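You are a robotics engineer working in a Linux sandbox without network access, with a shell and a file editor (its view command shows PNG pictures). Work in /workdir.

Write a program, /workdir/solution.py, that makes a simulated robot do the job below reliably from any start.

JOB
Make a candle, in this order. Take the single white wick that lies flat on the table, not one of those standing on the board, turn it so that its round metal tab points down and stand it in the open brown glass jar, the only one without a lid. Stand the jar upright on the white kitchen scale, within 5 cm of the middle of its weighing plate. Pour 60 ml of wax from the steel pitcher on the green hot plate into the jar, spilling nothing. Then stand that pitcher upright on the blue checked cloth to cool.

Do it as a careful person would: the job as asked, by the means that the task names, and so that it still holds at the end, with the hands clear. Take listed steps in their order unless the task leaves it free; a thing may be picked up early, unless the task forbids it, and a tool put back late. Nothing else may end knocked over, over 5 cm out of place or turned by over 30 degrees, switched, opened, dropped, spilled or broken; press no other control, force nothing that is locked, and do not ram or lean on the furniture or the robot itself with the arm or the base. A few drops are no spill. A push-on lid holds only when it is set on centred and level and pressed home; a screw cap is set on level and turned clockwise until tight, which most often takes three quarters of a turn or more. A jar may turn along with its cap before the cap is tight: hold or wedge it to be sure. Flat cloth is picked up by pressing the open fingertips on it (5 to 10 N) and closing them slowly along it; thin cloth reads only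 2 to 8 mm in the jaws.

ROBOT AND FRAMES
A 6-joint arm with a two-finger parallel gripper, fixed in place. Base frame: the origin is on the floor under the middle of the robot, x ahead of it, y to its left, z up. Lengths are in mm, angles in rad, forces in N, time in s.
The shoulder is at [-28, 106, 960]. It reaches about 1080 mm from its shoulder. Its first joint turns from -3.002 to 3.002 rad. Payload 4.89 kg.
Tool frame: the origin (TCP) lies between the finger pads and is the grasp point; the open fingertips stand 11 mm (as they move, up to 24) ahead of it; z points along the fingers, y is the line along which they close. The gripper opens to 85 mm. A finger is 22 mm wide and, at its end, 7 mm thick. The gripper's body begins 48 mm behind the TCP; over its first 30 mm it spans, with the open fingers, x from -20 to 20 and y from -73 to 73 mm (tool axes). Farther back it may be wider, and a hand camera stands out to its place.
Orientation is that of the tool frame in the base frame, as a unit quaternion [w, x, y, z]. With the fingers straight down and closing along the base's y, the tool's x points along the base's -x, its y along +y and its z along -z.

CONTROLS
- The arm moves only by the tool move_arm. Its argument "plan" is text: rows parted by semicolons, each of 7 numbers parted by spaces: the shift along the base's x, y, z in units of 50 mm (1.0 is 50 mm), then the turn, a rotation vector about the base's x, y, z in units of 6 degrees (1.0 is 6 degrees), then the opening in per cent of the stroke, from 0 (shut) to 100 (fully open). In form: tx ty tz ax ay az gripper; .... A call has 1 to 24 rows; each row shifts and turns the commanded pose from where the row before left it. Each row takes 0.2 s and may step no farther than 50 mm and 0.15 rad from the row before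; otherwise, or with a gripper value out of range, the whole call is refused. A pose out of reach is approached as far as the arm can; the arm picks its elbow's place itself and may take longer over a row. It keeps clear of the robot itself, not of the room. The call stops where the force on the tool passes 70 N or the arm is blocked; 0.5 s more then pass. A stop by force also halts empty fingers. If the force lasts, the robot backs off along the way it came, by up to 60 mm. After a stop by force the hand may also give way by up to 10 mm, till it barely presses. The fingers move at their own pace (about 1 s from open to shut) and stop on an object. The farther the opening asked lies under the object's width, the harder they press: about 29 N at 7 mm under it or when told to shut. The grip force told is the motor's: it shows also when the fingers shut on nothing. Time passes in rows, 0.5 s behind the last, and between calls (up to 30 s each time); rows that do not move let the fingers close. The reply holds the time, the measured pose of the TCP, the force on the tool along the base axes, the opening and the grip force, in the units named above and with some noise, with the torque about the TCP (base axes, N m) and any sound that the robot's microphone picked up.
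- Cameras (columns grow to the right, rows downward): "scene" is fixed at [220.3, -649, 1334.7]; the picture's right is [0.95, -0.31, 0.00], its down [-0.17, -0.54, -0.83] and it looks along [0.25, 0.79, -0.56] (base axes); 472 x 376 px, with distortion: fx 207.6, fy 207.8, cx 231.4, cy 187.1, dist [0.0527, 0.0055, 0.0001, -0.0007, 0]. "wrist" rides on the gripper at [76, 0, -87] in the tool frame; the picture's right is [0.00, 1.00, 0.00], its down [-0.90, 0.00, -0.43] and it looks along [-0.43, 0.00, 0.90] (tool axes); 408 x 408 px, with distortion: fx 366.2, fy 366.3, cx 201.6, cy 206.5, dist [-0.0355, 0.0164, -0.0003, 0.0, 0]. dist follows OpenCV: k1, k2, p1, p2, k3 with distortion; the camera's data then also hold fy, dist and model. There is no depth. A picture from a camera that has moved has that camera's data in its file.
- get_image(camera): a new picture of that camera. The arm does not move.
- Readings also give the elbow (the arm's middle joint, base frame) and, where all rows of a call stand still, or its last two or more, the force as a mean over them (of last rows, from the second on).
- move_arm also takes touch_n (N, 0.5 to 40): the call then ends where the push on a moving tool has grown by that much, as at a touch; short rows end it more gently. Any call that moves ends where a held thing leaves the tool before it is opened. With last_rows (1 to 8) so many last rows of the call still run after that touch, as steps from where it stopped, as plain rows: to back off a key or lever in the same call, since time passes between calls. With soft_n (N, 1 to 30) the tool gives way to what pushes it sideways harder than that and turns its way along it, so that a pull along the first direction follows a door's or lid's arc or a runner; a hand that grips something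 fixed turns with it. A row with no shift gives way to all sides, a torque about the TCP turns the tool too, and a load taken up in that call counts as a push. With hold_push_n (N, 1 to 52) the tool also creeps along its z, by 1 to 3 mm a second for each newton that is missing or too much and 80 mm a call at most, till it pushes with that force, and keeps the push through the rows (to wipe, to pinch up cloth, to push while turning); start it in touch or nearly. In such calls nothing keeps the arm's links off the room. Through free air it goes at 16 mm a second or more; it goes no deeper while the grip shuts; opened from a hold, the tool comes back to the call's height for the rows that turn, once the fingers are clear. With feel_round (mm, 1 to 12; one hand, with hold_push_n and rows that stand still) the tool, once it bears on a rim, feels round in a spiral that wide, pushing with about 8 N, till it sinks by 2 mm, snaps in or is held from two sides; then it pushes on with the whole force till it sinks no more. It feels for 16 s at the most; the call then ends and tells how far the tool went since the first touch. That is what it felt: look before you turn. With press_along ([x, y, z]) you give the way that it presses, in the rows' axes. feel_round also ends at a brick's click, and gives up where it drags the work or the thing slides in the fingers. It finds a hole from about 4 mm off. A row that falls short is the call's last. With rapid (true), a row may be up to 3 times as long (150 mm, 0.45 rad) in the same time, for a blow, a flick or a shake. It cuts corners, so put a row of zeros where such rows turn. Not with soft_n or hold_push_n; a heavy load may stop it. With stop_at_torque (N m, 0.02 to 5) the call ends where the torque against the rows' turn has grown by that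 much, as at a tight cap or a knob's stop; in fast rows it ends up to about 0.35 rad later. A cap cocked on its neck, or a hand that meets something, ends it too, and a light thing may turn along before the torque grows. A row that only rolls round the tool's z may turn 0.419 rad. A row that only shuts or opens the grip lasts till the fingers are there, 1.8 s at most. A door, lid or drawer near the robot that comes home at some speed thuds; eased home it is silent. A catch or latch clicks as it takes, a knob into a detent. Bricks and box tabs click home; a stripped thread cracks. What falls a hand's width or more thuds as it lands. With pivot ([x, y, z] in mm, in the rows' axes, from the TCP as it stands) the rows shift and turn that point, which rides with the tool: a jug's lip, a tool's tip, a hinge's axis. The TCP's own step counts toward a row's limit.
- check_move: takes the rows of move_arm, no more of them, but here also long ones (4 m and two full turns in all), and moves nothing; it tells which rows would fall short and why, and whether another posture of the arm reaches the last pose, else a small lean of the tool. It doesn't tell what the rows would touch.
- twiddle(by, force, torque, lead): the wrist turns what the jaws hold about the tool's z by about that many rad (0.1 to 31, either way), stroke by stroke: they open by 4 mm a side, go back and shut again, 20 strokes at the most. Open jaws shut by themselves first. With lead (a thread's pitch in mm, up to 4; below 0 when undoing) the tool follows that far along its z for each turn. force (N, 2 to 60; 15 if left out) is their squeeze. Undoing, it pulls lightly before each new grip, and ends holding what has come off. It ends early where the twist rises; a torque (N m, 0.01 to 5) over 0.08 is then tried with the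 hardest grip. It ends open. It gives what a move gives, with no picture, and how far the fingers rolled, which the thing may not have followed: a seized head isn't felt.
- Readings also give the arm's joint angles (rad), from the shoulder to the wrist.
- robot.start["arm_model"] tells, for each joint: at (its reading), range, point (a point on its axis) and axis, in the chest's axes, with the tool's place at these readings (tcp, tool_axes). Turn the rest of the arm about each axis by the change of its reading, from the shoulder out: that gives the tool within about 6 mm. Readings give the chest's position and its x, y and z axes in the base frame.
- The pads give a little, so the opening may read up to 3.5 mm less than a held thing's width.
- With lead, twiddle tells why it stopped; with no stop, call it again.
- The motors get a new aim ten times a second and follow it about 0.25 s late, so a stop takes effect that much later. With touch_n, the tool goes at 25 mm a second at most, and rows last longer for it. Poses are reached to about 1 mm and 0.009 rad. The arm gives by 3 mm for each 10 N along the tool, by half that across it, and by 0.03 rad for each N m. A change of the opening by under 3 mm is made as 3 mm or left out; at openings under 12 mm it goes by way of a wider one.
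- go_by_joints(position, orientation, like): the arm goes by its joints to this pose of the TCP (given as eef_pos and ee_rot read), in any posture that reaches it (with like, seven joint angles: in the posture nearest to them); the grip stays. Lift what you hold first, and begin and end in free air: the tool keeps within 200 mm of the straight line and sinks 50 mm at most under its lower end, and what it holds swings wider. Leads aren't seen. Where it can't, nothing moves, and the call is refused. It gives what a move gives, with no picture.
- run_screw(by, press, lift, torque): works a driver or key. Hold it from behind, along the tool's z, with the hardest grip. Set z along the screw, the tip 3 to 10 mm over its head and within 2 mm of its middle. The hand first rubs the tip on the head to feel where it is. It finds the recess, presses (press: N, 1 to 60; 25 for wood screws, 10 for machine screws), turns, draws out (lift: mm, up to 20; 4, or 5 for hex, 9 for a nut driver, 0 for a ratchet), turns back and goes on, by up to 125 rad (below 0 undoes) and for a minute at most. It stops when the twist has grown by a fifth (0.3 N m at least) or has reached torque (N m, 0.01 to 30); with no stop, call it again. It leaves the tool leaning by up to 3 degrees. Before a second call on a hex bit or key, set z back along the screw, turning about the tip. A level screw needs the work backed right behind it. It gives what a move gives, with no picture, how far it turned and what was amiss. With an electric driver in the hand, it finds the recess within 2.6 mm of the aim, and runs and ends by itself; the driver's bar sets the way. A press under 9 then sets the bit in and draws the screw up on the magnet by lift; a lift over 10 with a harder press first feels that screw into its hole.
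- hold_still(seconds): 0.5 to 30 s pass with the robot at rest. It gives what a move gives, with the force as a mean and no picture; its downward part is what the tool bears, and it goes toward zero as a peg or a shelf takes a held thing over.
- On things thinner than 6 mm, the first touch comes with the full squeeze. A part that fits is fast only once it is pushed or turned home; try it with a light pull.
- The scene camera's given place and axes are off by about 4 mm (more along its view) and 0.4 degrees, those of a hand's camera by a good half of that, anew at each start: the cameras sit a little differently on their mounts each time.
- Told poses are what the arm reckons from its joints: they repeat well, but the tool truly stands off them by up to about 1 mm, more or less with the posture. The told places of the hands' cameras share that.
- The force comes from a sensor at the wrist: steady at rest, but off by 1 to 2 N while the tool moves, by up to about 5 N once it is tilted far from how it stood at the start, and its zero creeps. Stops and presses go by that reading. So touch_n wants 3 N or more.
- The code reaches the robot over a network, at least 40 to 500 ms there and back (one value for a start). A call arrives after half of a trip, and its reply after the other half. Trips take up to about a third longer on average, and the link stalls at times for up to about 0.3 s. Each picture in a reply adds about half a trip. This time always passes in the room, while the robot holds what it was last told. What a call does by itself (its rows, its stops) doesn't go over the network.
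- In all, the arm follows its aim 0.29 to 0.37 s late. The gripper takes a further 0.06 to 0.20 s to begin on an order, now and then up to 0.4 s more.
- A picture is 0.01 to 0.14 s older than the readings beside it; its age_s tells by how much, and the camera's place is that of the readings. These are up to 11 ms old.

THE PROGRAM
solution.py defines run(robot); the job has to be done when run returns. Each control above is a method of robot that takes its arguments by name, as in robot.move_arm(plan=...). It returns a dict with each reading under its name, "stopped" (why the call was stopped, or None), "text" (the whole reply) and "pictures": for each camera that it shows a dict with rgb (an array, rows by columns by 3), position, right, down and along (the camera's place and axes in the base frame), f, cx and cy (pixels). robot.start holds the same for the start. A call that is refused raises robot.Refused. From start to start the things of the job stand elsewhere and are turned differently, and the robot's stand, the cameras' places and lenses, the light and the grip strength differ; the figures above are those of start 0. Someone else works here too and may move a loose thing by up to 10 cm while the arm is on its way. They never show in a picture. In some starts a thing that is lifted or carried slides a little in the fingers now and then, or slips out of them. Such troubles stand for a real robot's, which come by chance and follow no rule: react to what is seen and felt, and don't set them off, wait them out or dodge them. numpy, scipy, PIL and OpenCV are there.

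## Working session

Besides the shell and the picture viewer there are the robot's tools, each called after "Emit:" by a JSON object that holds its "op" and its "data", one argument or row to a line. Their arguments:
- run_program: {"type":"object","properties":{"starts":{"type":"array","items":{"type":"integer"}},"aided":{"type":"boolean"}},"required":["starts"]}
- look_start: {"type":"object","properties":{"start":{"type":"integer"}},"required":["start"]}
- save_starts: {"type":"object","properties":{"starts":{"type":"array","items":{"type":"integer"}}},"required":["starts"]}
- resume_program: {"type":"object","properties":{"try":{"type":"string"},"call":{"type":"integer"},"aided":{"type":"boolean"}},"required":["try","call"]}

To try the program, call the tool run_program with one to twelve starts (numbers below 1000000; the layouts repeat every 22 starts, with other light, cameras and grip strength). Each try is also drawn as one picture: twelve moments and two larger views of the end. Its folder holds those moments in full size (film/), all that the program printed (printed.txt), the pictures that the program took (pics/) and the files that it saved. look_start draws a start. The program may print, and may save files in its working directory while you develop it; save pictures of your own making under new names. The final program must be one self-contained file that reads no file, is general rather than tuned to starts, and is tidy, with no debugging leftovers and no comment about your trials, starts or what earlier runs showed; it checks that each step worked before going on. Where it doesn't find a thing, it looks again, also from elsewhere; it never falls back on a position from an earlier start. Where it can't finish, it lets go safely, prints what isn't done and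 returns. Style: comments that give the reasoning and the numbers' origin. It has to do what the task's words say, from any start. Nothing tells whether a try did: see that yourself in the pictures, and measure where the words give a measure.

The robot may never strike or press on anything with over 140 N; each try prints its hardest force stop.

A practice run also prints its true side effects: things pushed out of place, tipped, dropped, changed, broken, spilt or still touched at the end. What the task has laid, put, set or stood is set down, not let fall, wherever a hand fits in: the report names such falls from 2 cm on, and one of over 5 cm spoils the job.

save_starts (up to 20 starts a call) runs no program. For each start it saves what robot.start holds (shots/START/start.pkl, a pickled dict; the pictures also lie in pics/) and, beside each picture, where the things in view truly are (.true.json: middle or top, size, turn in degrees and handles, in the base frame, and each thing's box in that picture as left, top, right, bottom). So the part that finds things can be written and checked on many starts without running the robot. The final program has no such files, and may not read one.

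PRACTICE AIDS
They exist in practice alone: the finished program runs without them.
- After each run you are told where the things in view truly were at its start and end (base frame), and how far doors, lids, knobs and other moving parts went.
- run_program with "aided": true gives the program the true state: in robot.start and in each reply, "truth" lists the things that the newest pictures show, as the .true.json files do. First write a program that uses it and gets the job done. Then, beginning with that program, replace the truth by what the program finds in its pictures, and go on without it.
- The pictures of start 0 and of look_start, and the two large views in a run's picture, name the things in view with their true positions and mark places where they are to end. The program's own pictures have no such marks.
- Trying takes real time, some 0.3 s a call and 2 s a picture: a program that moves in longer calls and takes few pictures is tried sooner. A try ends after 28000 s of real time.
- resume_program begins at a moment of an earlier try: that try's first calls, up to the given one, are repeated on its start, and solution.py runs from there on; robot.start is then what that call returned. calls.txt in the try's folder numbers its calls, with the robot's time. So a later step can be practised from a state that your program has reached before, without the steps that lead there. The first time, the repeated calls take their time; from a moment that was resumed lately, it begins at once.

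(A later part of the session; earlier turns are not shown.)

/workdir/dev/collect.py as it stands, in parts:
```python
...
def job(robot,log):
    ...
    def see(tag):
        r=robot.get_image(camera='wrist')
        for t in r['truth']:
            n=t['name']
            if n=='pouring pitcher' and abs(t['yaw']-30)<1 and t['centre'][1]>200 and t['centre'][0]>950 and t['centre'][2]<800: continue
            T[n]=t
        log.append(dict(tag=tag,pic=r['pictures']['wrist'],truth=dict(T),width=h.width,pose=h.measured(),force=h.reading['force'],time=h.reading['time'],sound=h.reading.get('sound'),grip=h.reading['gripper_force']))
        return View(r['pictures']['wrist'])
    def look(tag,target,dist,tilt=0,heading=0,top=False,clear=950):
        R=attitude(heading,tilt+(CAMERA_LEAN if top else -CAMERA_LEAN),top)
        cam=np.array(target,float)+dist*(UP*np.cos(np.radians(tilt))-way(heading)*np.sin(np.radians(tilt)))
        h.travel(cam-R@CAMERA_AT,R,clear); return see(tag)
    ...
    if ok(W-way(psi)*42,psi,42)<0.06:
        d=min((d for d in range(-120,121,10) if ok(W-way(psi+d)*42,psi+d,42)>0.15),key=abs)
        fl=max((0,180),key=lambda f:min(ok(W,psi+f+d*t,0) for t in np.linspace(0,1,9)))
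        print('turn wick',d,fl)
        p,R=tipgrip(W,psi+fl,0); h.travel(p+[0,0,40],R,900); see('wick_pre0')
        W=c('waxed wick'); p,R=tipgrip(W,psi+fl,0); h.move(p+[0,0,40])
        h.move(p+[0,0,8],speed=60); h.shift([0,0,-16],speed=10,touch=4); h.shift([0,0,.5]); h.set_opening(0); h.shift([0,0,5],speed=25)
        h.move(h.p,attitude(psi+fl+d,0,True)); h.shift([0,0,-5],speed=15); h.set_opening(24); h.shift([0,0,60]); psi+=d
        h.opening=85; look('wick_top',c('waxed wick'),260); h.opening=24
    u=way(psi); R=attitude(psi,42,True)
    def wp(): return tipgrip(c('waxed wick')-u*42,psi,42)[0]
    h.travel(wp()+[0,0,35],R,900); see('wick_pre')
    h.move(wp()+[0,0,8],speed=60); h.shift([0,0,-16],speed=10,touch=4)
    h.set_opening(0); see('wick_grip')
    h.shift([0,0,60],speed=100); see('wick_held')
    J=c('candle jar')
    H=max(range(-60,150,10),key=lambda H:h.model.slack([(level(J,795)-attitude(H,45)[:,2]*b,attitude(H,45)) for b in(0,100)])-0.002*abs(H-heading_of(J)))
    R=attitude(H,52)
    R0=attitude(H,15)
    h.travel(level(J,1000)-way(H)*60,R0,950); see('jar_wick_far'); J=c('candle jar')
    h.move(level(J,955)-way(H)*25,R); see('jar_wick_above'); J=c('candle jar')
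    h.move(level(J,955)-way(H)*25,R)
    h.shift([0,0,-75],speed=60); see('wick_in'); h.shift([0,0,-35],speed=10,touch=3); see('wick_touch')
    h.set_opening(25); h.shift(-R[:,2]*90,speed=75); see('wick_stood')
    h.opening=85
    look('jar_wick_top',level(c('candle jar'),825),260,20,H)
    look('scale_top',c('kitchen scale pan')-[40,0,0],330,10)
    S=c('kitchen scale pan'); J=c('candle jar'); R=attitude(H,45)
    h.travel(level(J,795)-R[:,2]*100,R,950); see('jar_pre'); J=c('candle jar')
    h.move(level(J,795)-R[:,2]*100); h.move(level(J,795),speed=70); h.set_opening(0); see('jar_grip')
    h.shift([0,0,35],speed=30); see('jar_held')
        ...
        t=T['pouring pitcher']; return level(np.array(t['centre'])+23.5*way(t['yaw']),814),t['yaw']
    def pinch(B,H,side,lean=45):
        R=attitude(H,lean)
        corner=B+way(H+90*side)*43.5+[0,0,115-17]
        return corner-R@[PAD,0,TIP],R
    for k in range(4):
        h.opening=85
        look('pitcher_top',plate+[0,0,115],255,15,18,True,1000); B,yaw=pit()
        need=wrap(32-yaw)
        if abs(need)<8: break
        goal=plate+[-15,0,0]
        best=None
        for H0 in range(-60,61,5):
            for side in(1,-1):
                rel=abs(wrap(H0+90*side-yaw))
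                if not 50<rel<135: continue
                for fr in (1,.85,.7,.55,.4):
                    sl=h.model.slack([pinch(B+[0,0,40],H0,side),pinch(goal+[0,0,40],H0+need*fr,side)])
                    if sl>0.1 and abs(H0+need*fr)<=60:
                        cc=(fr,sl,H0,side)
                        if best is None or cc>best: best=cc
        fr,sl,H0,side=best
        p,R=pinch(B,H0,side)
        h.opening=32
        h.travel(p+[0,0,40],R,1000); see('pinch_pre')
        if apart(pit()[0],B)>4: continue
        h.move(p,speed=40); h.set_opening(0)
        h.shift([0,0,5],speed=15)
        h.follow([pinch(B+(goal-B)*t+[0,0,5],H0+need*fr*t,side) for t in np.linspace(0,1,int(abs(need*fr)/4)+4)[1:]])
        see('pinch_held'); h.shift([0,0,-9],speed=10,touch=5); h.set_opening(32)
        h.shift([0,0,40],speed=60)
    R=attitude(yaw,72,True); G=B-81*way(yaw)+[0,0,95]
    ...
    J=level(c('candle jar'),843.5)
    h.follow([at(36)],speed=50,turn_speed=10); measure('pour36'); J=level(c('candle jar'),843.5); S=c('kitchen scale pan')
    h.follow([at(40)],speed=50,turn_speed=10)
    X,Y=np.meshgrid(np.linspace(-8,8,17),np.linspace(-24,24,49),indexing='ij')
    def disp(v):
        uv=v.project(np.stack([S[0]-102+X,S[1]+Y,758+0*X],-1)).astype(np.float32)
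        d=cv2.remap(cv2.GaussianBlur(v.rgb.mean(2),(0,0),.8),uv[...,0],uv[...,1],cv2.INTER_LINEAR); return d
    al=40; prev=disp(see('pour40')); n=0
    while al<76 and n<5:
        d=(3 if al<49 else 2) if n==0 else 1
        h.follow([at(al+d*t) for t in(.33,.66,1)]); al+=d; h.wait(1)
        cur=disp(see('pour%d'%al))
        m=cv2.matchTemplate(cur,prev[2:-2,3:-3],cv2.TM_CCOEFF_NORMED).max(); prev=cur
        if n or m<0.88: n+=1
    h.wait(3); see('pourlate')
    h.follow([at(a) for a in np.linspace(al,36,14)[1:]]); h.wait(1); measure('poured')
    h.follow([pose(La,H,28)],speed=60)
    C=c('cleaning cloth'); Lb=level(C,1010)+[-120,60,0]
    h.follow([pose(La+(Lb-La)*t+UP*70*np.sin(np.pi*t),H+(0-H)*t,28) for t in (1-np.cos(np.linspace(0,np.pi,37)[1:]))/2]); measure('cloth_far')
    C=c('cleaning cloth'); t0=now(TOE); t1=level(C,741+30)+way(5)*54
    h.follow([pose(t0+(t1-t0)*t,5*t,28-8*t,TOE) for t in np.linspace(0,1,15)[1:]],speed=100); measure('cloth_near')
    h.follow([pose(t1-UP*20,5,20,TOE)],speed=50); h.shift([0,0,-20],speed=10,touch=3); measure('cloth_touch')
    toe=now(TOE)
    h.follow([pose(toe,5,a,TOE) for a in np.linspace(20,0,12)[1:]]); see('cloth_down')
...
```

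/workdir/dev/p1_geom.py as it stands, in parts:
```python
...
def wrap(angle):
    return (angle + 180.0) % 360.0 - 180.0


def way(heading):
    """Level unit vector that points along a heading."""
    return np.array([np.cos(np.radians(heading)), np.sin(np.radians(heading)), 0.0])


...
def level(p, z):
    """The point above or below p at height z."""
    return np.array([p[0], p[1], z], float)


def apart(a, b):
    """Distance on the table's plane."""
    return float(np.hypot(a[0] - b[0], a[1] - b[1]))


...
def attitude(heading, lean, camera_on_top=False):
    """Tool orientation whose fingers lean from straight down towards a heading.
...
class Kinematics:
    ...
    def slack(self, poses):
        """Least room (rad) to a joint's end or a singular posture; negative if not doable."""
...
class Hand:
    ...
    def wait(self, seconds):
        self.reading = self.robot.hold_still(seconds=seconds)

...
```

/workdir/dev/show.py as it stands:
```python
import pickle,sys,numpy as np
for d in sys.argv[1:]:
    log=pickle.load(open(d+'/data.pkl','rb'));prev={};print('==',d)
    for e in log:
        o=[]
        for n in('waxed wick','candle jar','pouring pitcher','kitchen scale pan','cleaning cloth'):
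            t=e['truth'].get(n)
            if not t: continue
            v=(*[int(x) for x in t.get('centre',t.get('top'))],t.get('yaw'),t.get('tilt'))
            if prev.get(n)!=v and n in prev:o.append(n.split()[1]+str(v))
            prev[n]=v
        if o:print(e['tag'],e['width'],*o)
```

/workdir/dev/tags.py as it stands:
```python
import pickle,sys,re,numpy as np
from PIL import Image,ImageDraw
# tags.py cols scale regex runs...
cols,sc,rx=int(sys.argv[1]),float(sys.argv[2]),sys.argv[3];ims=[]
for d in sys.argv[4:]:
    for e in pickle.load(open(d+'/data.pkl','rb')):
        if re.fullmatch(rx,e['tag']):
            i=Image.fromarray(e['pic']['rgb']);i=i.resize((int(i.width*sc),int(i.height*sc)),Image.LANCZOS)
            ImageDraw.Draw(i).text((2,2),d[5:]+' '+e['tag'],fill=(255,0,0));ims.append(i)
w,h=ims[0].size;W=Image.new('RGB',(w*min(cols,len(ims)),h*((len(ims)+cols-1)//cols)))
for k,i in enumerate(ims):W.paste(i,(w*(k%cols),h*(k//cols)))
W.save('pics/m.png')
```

Emit:
{"op": "run_program", "data": {
  "starts": [5,1,2,3],
  "aided": true
}}

```text
start 5: the program ran to its end; ended at 300 s after 171 calls; force stops 0; side effects: none; picture: runs/018_start5/film.png
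truly, at the start (base frame, mm): waxed wick middle [445.0, 6.0, 745.0], turned -90.0 degrees; candle jar middle [365.0, 284.0, 783.0], turned 152.0 degrees; kitchen scale pan top [728.0, 390.0, 758.0], turned -90.0 degrees; pouring pitcher middle [990.0, -14.0, 871.0], turned 16.0 degrees; cleaning cloth middle [650.0, -337.0, 741.0], its own corners [[515.0, -215.0, 741.0], [529.0, -471.0, 741.0], [784.0, -460.0, 741.0], [773.0, -201.0, 742.0]], 100% lying open; soy wax block middle [678.0, 72.0, 751.0], turned -84.0 degrees; soy wax block middle [675.0, 130.0, 751.0], turned -82.0 degrees; teaspoon middle [610.0, -120.0, 747.0], turned -80.0 degrees; soy wax block middle [728.0, 72.0, 751.0], turned -90.0 degrees; petal bowl middle [720.0, -110.0, 768.0], turned -90.0 degrees; wax tray middle [700.0, 130.0, 749.0], turned -87.0 degrees; soy wax block middle [725.0, 130.0, 751.0], turned -88.0 degrees; soy wax block middle [672.0, 188.0, 751.0], turned -93.0 degrees; soy wax block middle [722.0, 188.0, 751.0], turned -86.0 degrees; heat dial middle [844.0, 10.0, 771.0], turned to 0.0 degrees (shut 0.0, open 150.0)
truly, at the end (base frame, mm): waxed wick middle [732.0, 379.0, 823.0], turned -164.0 degrees; candle jar middle [732.0, 381.0, 801.0], turned -128.0 degrees; kitchen scale pan top [728.0, 390.0, 758.0], turned -90.0 degrees; pouring pitcher middle [638.0, -338.0, 798.0], turned 6.0 degrees; cleaning cloth middle [650.0, -337.0, 741.0], its own corners [[515.0, -215.0, 741.0], [529.0, -471.0, 741.0], [784.0, -460.0, 741.0], [773.0, -201.0, 742.0]], 100% lying open; kitchen scale tare button middle [624.0, 335.0, 759.0], slid to -0.0 (shut 0.0, open 2.0); kitchen scale middle [710.0, 390.0, 749.0], turned -90.0 degrees; pen middle [711.0, 530.0, 744.0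], turned 6.0 degrees; jar lid middle [450.0, 450.0, 747.0], turned -90.0 degrees; pen middle [703.0, 566.0, 744.0], turned 1.0 degrees; soy wax block middle [672.0, 188.0, 751.0], turned -93.0 degrees; soy wax block middle [722.0, 188.0, 751.0], turned -86.0 degrees; pen middle [695.0, 602.0, 744.0], turned -4.0 degrees; soy wax block middle [675.0, 130.0, 751.0], turned -82.0 degrees; wax tray middle [700.0, 130.0, 749.0], turned -87.0 degrees; rubber stamp middle [840.0, 570.0, 779.0], turned -90.0 degrees
truly, parts that move: heat dial turns from 0 (shut) to 150 (open) degrees: 0 at the start, 0 to 0 on the way, 0 at the end; spray bottle trigger turns from 0 (shut) to 20 (open) degrees: -0 at the start, -0 to -0 on the way, -0 at the end; kitchen scale tare button slides from 0 (shut) to 2 (open) mm: -0 at the start, -0 to -0 on the way, -0 at the end
turn wick 30 0

start 1: the program ran to its end; ended at 325 s after 190 calls; force stops 0; side effects: none; picture: runs/018_start1/film.png
truly, at the start (base frame, mm): waxed wick middle [445.0, 56.0, 745.0], turned -90.0 degrees; candle jar middle [344.0, 396.0, 783.0], turned -168.0 degrees; kitchen scale pan top [728.0, 440.0, 758.0], turned -90.0 degrees; pouring pitcher middle [984.0, 16.0, 871.0], turned -179.0 degrees; cleaning cloth middle [650.0, -287.0, 741.0], its own corners [[515.0, -165.0, 741.0], [529.0, -421.0, 741.0], [784.0, -410.0, 741.0], [773.0, -151.0, 742.0]], 100% lying open; teaspoon middle [610.0, -70.0, 747.0], turned -80.0 degrees; petal bowl middle [720.0, -60.0, 768.0], turned -90.0 degrees; soy wax block middle [678.0, 122.0, 751.0], turned -84.0 degrees; soy wax block middle [728.0, 122.0, 751.0], turned -90.0 degrees; soy wax block middle [675.0, 180.0, 751.0],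 turned -82.0 degrees
truly, at the end (base frame, mm): waxed wick middle [733.0, 433.0, 823.0], turned -174.0 degrees; candle jar middle [733.0, 432.0, 801.0], turned 72.0 degrees; kitchen scale pan top [728.0, 440.0, 758.0], turned -90.0 degrees; pouring pitcher middle [637.0, -288.0, 798.0], turned 5.0 degrees; cleaning cloth middle [650.0, -287.0, 741.0], its own corners [[515.0, -165.0, 741.0], [529.0, -421.0, 741.0], [784.0, -410.0, 741.0], [773.0, -151.0, 742.0]], 100% lying open; kitchen scale tare button middle [624.0, 385.0, 759.0], slid to -0.0 (shut 0.0, open 2.0); kitchen scale middle [710.0, 440.0, 749.0], turned -90.0 degrees; pen middle [711.0, 580.0, 744.0], turned 6.0 degrees; jar lid middle [450.0, 500.0, 747.0], turned -90.0 degrees; pen middle [703.0, 616.0, 744.0], turned 1.0 degrees; soy wax block middle [672.0, 238.0, 751.0], turned -93.0 degrees; soy wax block middle [722.0, 238.0, 751.0], turned -86.0 degrees; pen middle [695.0, 652.0, 744.0], turned -4.0 degrees; soy wax block middle [675.0, 180.0, 751.0], turned -82.0 degrees; wax tray middle [700.0, 180.0, 749.0], turned -87.0 degrees; rubber stamp middle [840.0, 620.0, 779.0], turned -90.0 degrees
truly, parts that move: heat dial turns from 0 (shut) to 150 (open) degrees: 0 at the start, 0 to 0 on the way, 0 at the end; kitchen scale tare button slides from 0 (shut) to 2 (open) mm: -0 at the start, -0 to -0 on the way, -0 at the end
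turn wick 40 0

start 2: the program crashed; ended at 126 s after 84 calls; force stops 0; side effects: none; picture: runs/018_start2/film.png
truly, at the start (base frame, mm): waxed wick middle [495.0, 6.0, 745.0], turned -90.0 degrees; candle jar middle [616.0, 84.0, 783.0], turned -176.0 degrees; kitchen scale pan top [778.0, 390.0, 758.0], turned -90.0 degrees; pouring pitcher middle [1021.0, -15.0, 871.0], turned -135.0 degrees; cleaning cloth middle [700.0, -337.0, 741.0], its own corners [[565.0, -215.0, 741.0], [579.0, -471.0, 741.0], [834.0, -460.0, 741.0], [823.0, -201.0, 742.0]], 100% lying open; teaspoon middle [660.0, -120.0, 747.0], turned -80.0 degrees; soy wax block middle [728.0, 72.0, 751.0], turned -84.0 degrees; petal bowl middle [770.0, -110.0, 768.0], turned -90.0 degrees; soy wax block middle [725.0, 130.0, 751.0], turned -82.0 degrees; soy wax block middle [778.0, 72.0, 751.0], turned -90.0 degrees; wax tray middle [750.0, 130.0, 749.0], turned -87.0 degrees; soy wax block middle [722.0, 188.0, 751.0], turned -93.0 degrees; soy wax block middle [775.0, 130.0, 751.0], turned -88.0 degrees
truly, at the end (base frame, mm): candle jar middle [784.0, 383.0, 801.0], turned -106.0 degrees; kitchen scale pan top [778.0, 390.0, 758.0], turned -90.0 degrees; pouring pitcher middle [1021.0, -15.0, 871.0], turned -135.0 degrees; cleaning cloth middle [700.0, -337.0, 741.0], its own corners [[565.0, -215.0, 741.0], [579.0, -471.0, 741.0], [834.0, -460.0, 741.0], [823.0, -201.0, 742.0]], 100% lying open; hot plate middle [1020.0, 10.0, 777.0], turned -90.0 degrees; heat dial middle [894.0, 10.0, 771.0], turned to 0.0 degrees (shut 0.0, open 150.0); petal bowl middle [770.0, -110.0, 768.0], turned -90.0 degrees; soy wax block middle [778.0, 72.0, 751.0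], turned -90.0 degrees; pouring pitcher middle [1039.0, 238.0, 797.0], turned 30.0 degrees; soy wax block middle [775.0, 130.0, 751.0], turned -88.0 degrees; hot plate cord middle [1106.0, -196.0, 748.0]; soy wax block middle [728.0, 72.0, 751.0], turned -84.0 degrees; wax tray middle [750.0, 130.0, 749.0], turned -87.0 degrees; hot plate plug middle [1138.0, -280.0, 802.0], turned -90.0 degrees; soy wax block middle [725.0, 130.0, 751.0], turned -82.0 degrees; soy wax block middle [772.0, 188.0, 751.0], turned -86.0 degrees
truly, parts that move: heat dial turns from 0 (shut) to 150 (open) degrees: 0 at the start, 0 to 0 on the way, 0 at the end; kitchen scale tare button slides from 0 (shut) to 2 (open) mm: -0 at the start, -0 to -0 on the way, -0 at the end
turn wick 20 0
Traceback (most recent call last):
  File "solution.py", line 263, in run
    try: job(robot,log)
         ~~~^^^^^^^^^^^
  File "solution.py", line 348, in job
    fr,sl,H0,side=best
    ^^^^^^^^^^^^^
TypeError: cannot unpack non-iterable NoneType object

start 3: the program ran to its end; ended at 287 s after 158 calls; force stops 0; side effects: none; picture: runs/018_start3/film.png
truly, at the start (base frame, mm): waxed wick middle [495.0, 56.0, 745.0], turned -90.0 degrees; candle jar middle [610.0, 124.0, 783.0], turned 93.0 degrees; kitchen scale pan top [778.0, 440.0, 758.0], turned -90.0 degrees; pouring pitcher middle [1040.0, 39.0, 871.0], turned 36.0 degrees; cleaning cloth middle [700.0, -287.0, 741.0], its own corners [[565.0, -165.0, 741.0], [579.0, -421.0, 741.0], [834.0, -410.0, 741.0], [823.0, -151.0, 742.0]], 100% lying open
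truly, at the end (base frame, mm): waxed wick middle [781.0, 431.0, 823.0], turned -175.0 degrees; candle jar middle [783.0, 431.0, 801.0], turned 153.0 degrees; kitchen scale pan top [778.0, 440.0, 758.0], turned -90.0 degrees; pouring pitcher middle [689.0, -288.0, 798.0], turned 5.0 degrees; cleaning cloth middle [700.0, -287.0, 741.0], its own corners [[565.0, -165.0, 741.0], [579.0, -421.0, 741.0], [834.0, -410.0, 741.0], [823.0, -151.0, 742.0]], 100% lying open; kitchen scale tare button middle [674.0, 385.0, 759.0], slid to -0.0 (shut 0.0, open 2.0); kitchen scale middle [760.0, 440.0, 749.0], turned -90.0 degrees; pen middle [761.0, 580.0, 744.0], turned 6.0 degrees; jar lid middle [500.0, 500.0, 747.0], turned -90.0 degrees; pen middle [753.0, 616.0, 744.0], turned 1.0 degrees; soy wax block middle [722.0, 238.0, 751.0], turned -93.0 degrees; soy wax block middle [772.0, 238.0, 751.0], turned -86.0 degrees; pen middle [745.0, 652.0, 744.0], turned -4.0 degrees; soy wax block middle [725.0, 180.0, 751.0], turned -82.0 degrees; wax tray middle [750.0, 180.0, 749.0], turned -87.0 degrees; rubber stamp middle [890.0, 620.0, 779.0], turned -90.0 degrees
truly, parts that move: heat dial turns from 0 (shut) to 150 (open) degrees: 0 at the start, 0 to 0 on the way, 0 at the end; kitchen scale tare button slides from 0 (shut) to 2 (open) mm: -0 at the start, -0 to -0 on the way, -0 at the end; spray bottle trigger turns from 0 (shut) to 20 (open) degrees: -0 at the start, -0 to -0 on the way, -0 at the end
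turn wick 30 180
```

```bash
cd /workdir; python dev/show.py runs/018_start* | grep -v '^pour[456]' | cut -c1-150; python dev/tags.py 10 0.45 'pour[5-7l].*|poured' runs/018_start5 runs/018_start1 runs/018_start3
```

```text
== runs/018_start1
wick_top 84.8 wick(445, 56, 745, -50.0, 94)
wick_grip 2.4 wick(446, 56, 746, -39.0, 94)
wick_held 2.4 wick(446, 55, 805, -39.0, 94)
jar_wick_far 2.4 wick(398, 350, 946, -57.0, 35)
jar_wick_above 2.4 wick(345, 395, 905, -54.0, 2)
wick_in 2.4 wick(345, 395, 831, -54.0, 2)
wick_touch 2.4 wick(345, 395, 805, -54.0, 2)
wick_stood 24.8 wick(343, 396, 805, -54.0, 0)
jar_held 68.9 wick(343, 396, 840, -54.0, 0) jar(344, 396, 818, -168.0, 0)
jar_over 68.9 wick(678, 441, 840, -174.0, 0) jar(677, 441, 818, 72.0, 0)
jar_down 68.3 wick(733, 433, 823, -174.0, 0) jar(733, 432, 801, 72.0, 0)
pinch_held 5.3 pitcher(949, 37, 872, 76.0, 1)
pitcher_top 85.2 pitcher(949, 36, 871, 76.0, 0)
pinch_held 6.0 pitcher(934, 46, 877, 34.0, 1)
pitcher_top 85.2 pitcher(936, 46, 871, 33.0, 0)
handle_held 12.8 pitcher(965, 65, 916, 33.0, 28)
pour_near 12.8 pitcher(688, 266, 899, 75.0, 28)
pour36 12.8 pitcher(703, 323, 863, 75.0, 35)
poured 12.8 pitcher(704, 323, 861, 75.0, 37)
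cloth_far 12.8 pitcher(434, -227, 996, 0.0, 28)
cloth_near 12.8 pitcher(657, -287, 845, 5.0, 23)
cloth_touch 12.8 pitcher(660, -286, 817, 5.0, 20)
cloth_down 12.8 pitcher(637, -288, 798, 5.0, 1)
cloth_left 50.3 pitcher(637, -288, 798, 5.0, 0)
== runs/018_start2
wick_top 84.8 wick(495, 5, 745, -71.0, 94)
wick_grip 2.4 wick(497, 4, 745, -56.0, 94)
wick_held 2.4 wick(496, 4, 805, -56.0, 94)
jar_wick_far 2.4 wick(572, 139, 947, 98.0, 37)
jar_wick_above 2.4 wick(615, 86, 907, 104.0, 1)
wick_in 2.4 wick(615, 86, 832, 104.0, 1)
wick_touch 2.4 wick(615, 86, 805, 104.0, 1) jar(616, 84, 783, -175.0, 0)
wick_stood 24.8 wick(616, 86, 805, 104.0, 0)
jar_grip 69.2 wick(616, 86, 805, 103.0, 0) jar(616, 83, 783, -176.0, 0)
jar_held 69.2 wick(616, 86, 840, 103.0, 0) jar(616, 83, 817, -176.0, 0)
jar_over 69.2 wick(726, 391, 840, 173.0, 0) jar(728, 390, 818, -106.0, 0)
jar_down 69.2 wick(782, 384, 823, 173.0, 0) jar(784, 383, 801, -106.0, 0)
jar_left 85.2 wick(781, 384, 823, 173.0, 0)
== runs/018_start3
wick_top 84.7 wick(495, 56, 745, -60.0, 94)
wick_grip 2.5 wick(496, 56, 746, -49.0, 94)
wick_held 2.5 wick(495, 56, 805, -49.0, 94)
jar_wick_far 2.5 wick(556, 171, 947, 121.0, 37)
jar_wick_above 2.5 wick(609, 125, 906, 125.0, 0)
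wick_in 2.5 wick(609, 125, 831, 125.0, 0)
wick_touch 2.5 wick(609, 125, 805, 125.0, 0)
wick_stood 24.9 wick(609, 126, 805, 125.0, 0)
jar_held 67.3 wick(609, 125, 840, 125.0, 0) jar(610, 124, 818, 93.0, 0)
jar_over 67.3 wick(726, 439, 840, -175.0, 0) jar(728, 439, 818, 153.0, 0)
jar_down 67.3 wick(781, 431, 823, -175.0, 0) jar(783, 431, 801, 153.0, 0)
handle_held 12.7 pitcher(1069, 59, 916, 36.0, 28)
pour_near 12.7 pitcher(740, 266, 900, 75.0, 28)
pour36 12.7 pitcher(754, 323, 862, 75.0, 35)
poured 12.7 pitcher(754, 322, 864, 75.0, 36)
cloth_far 12.7 pitcher(484, -228, 996, 0.0, 29)
cloth_near 12.7 pitcher(711, -287, 848, 5.0, 20)
cloth_touch 12.7 pitcher(712, -286, 818, 5.0, 20)
cloth_down 12.7 pitcher(689, -288, 798, 5.0, 1)
cloth_left 50.4 pitcher(689, -288, 798, 5.0, 0)
== runs/018_start5
wick_top 84.9 wick(445, 6, 745, -59.0, 94)
wick_grip 2.3 wick(444, 7, 745, -84.0, 94)
wick_held 2.3 wick(444, 7, 805, -82.0, 94)
jar_wick_far 2.3 wick(330, 345, 947, 115.0, 37)
jar_wick_above 2.3 wick(364, 284, 907, 116.0, 1)
wick_in 2.3 wick(364, 284, 832, 116.0, 1)
wick_touch 2.3 wick(364, 284, 805, 116.0, 1)
wick_stood 24.8 wick(364, 284, 805, 116.0, 0)
jar_grip 69.2 wick(363, 284, 805, 116.0, 0)
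jar_held 69.2 wick(364, 283, 839, 116.0, 0) jar(365, 283, 817, 152.0, 0)
jar_over 69.2 wick(677, 388, 840, -164.0, 0) jar(677, 389, 817, -128.0, 0)
jar_down 69.2 wick(732, 379, 823, -164.0, 0) jar(732, 381, 801, -128.0, 0)
pinch_held 6.0 pitcher(933, -5, 877, 35.0, 0)
pitcher_top 85.1 pitcher(933, -5, 871, 36.0, 0)
handle_grip 12.9 pitcher(933, -5, 872, 36.0, 0)
handle_held 12.9 pitcher(962, 16, 916, 36.0, 27)
pour_near 12.9 pitcher(687, 216, 900, 75.0, 28)
pour36 12.9 pitcher(703, 273, 862, 76.0, 36)
pourlate 12.9 pitcher(706, 280, 894, 75.0, 58)
poured 12.9 pitcher(704, 272, 862, 75.0, 36)
cloth_far 12.9 pitcher(435, -277, 996, 0.0, 28)
cloth_near 12.9 pitcher(661, -336, 848, 5.0, 20)
cloth_touch 12.9 pitcher(662, -336, 817, 5.0, 20)
cloth_down 12.9 pitcher(638, -338, 799, 5.0, 1)
cloth_left 50.4 pitcher(638, -338, 798, 6.0, 0)
```

View /workdir/pics/m.png

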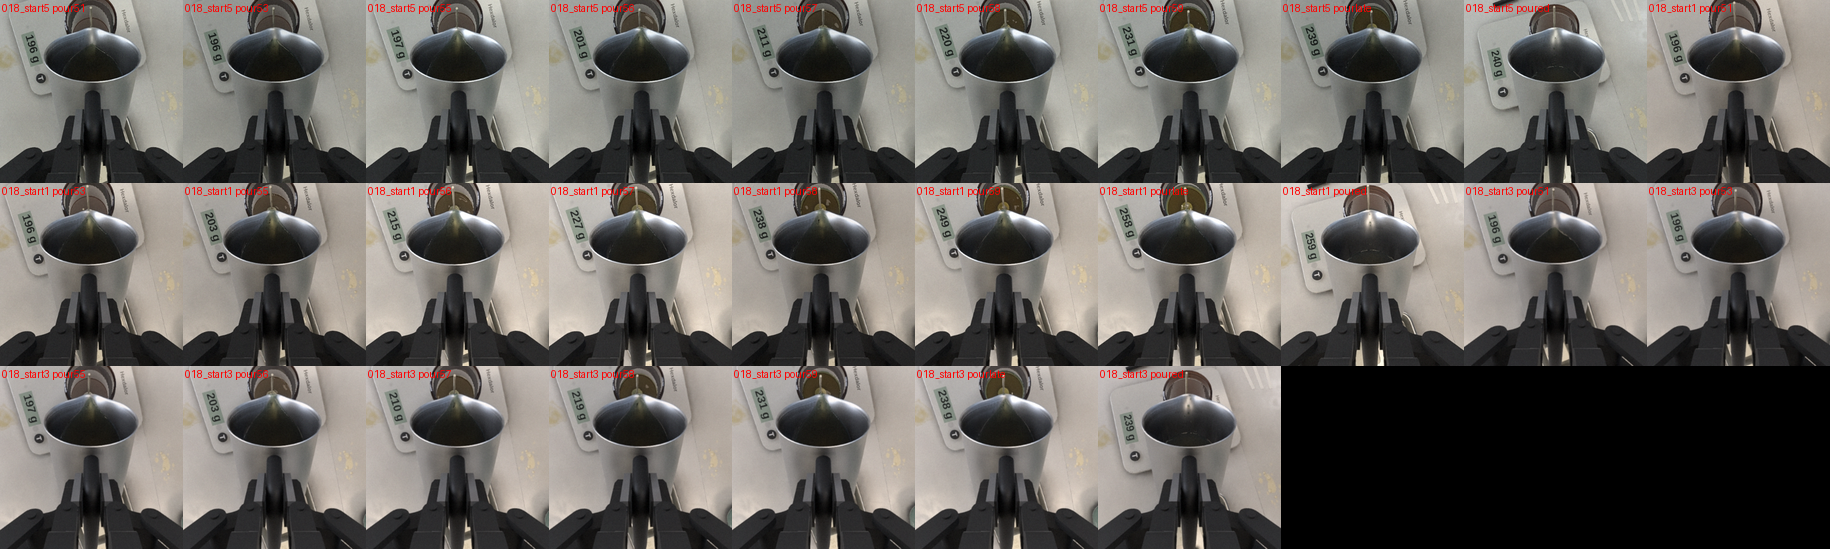

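```bash
cd /workdir && python - <<'E'
s=open('dev/collect.py').read()
a=s.index("        need=wrap(32-yaw)\n"); b=s.index("        p,R=pinch(B,H0,side)\n")
s=s[:a]+'''        if 15<yaw<70 and apart(B,plate)<70 and h.model.slack([(B-k*way(yaw)+[0,0,95],attitude(yaw,72,True)) for k in (81,150)])>0.12: break
        goal=plate+[-15,0,0]
        best=None
        for side in(1,-1):
            ends=[H for H in range(-60,61,5) if h.model.slack([pinch(goal+[0,0,z],H,side) for z in (0,40)])>0.1]
            for H0 in range(-60,61,5):
                sl=h.model.slack([pinch(B+[0,0,z],H0,side) for z in (0,40)])
                if not 50<abs(wrap(H0+90*side-yaw))<135 or sl<0.1: continue
                for H1 in ends:
                    cc=(-abs(wrap(35-yaw-H1+H0))-0.02*(abs(H0)+abs(H1)),H0,H1,side)
                    if best is None or cc>best: best=cc
        _,H0,H1,side=best; need=H1-H0; fr=1
'''+s[b:]
s=s.replace("while al<76 and n<5:\n        d=(3 if al<49 else 2) if n==0 else 1","while al<76 and n<4:\n        d=(6 if al<46 else 2) if n==0 else 1.5")
s=s.replace("    h.wait(3); see('pourlate')\n","").replace(" see('wick_in');","").replace("    h.opening=85\n    look('cloth_top',level(C,740),450,15,0,False,1000)\n    look('final',level(S-[30,0,0],758),300,35)\n","    h.opening=85\n    look('cloth_top',level(C,740),450,15,0,False,1000)\n")
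open('dev/collect.py','w').write(s)
E
cat dev/p1_geom.py dev/p2_view.py dev/collect.py > solution.py
```

```text
(no output)
```

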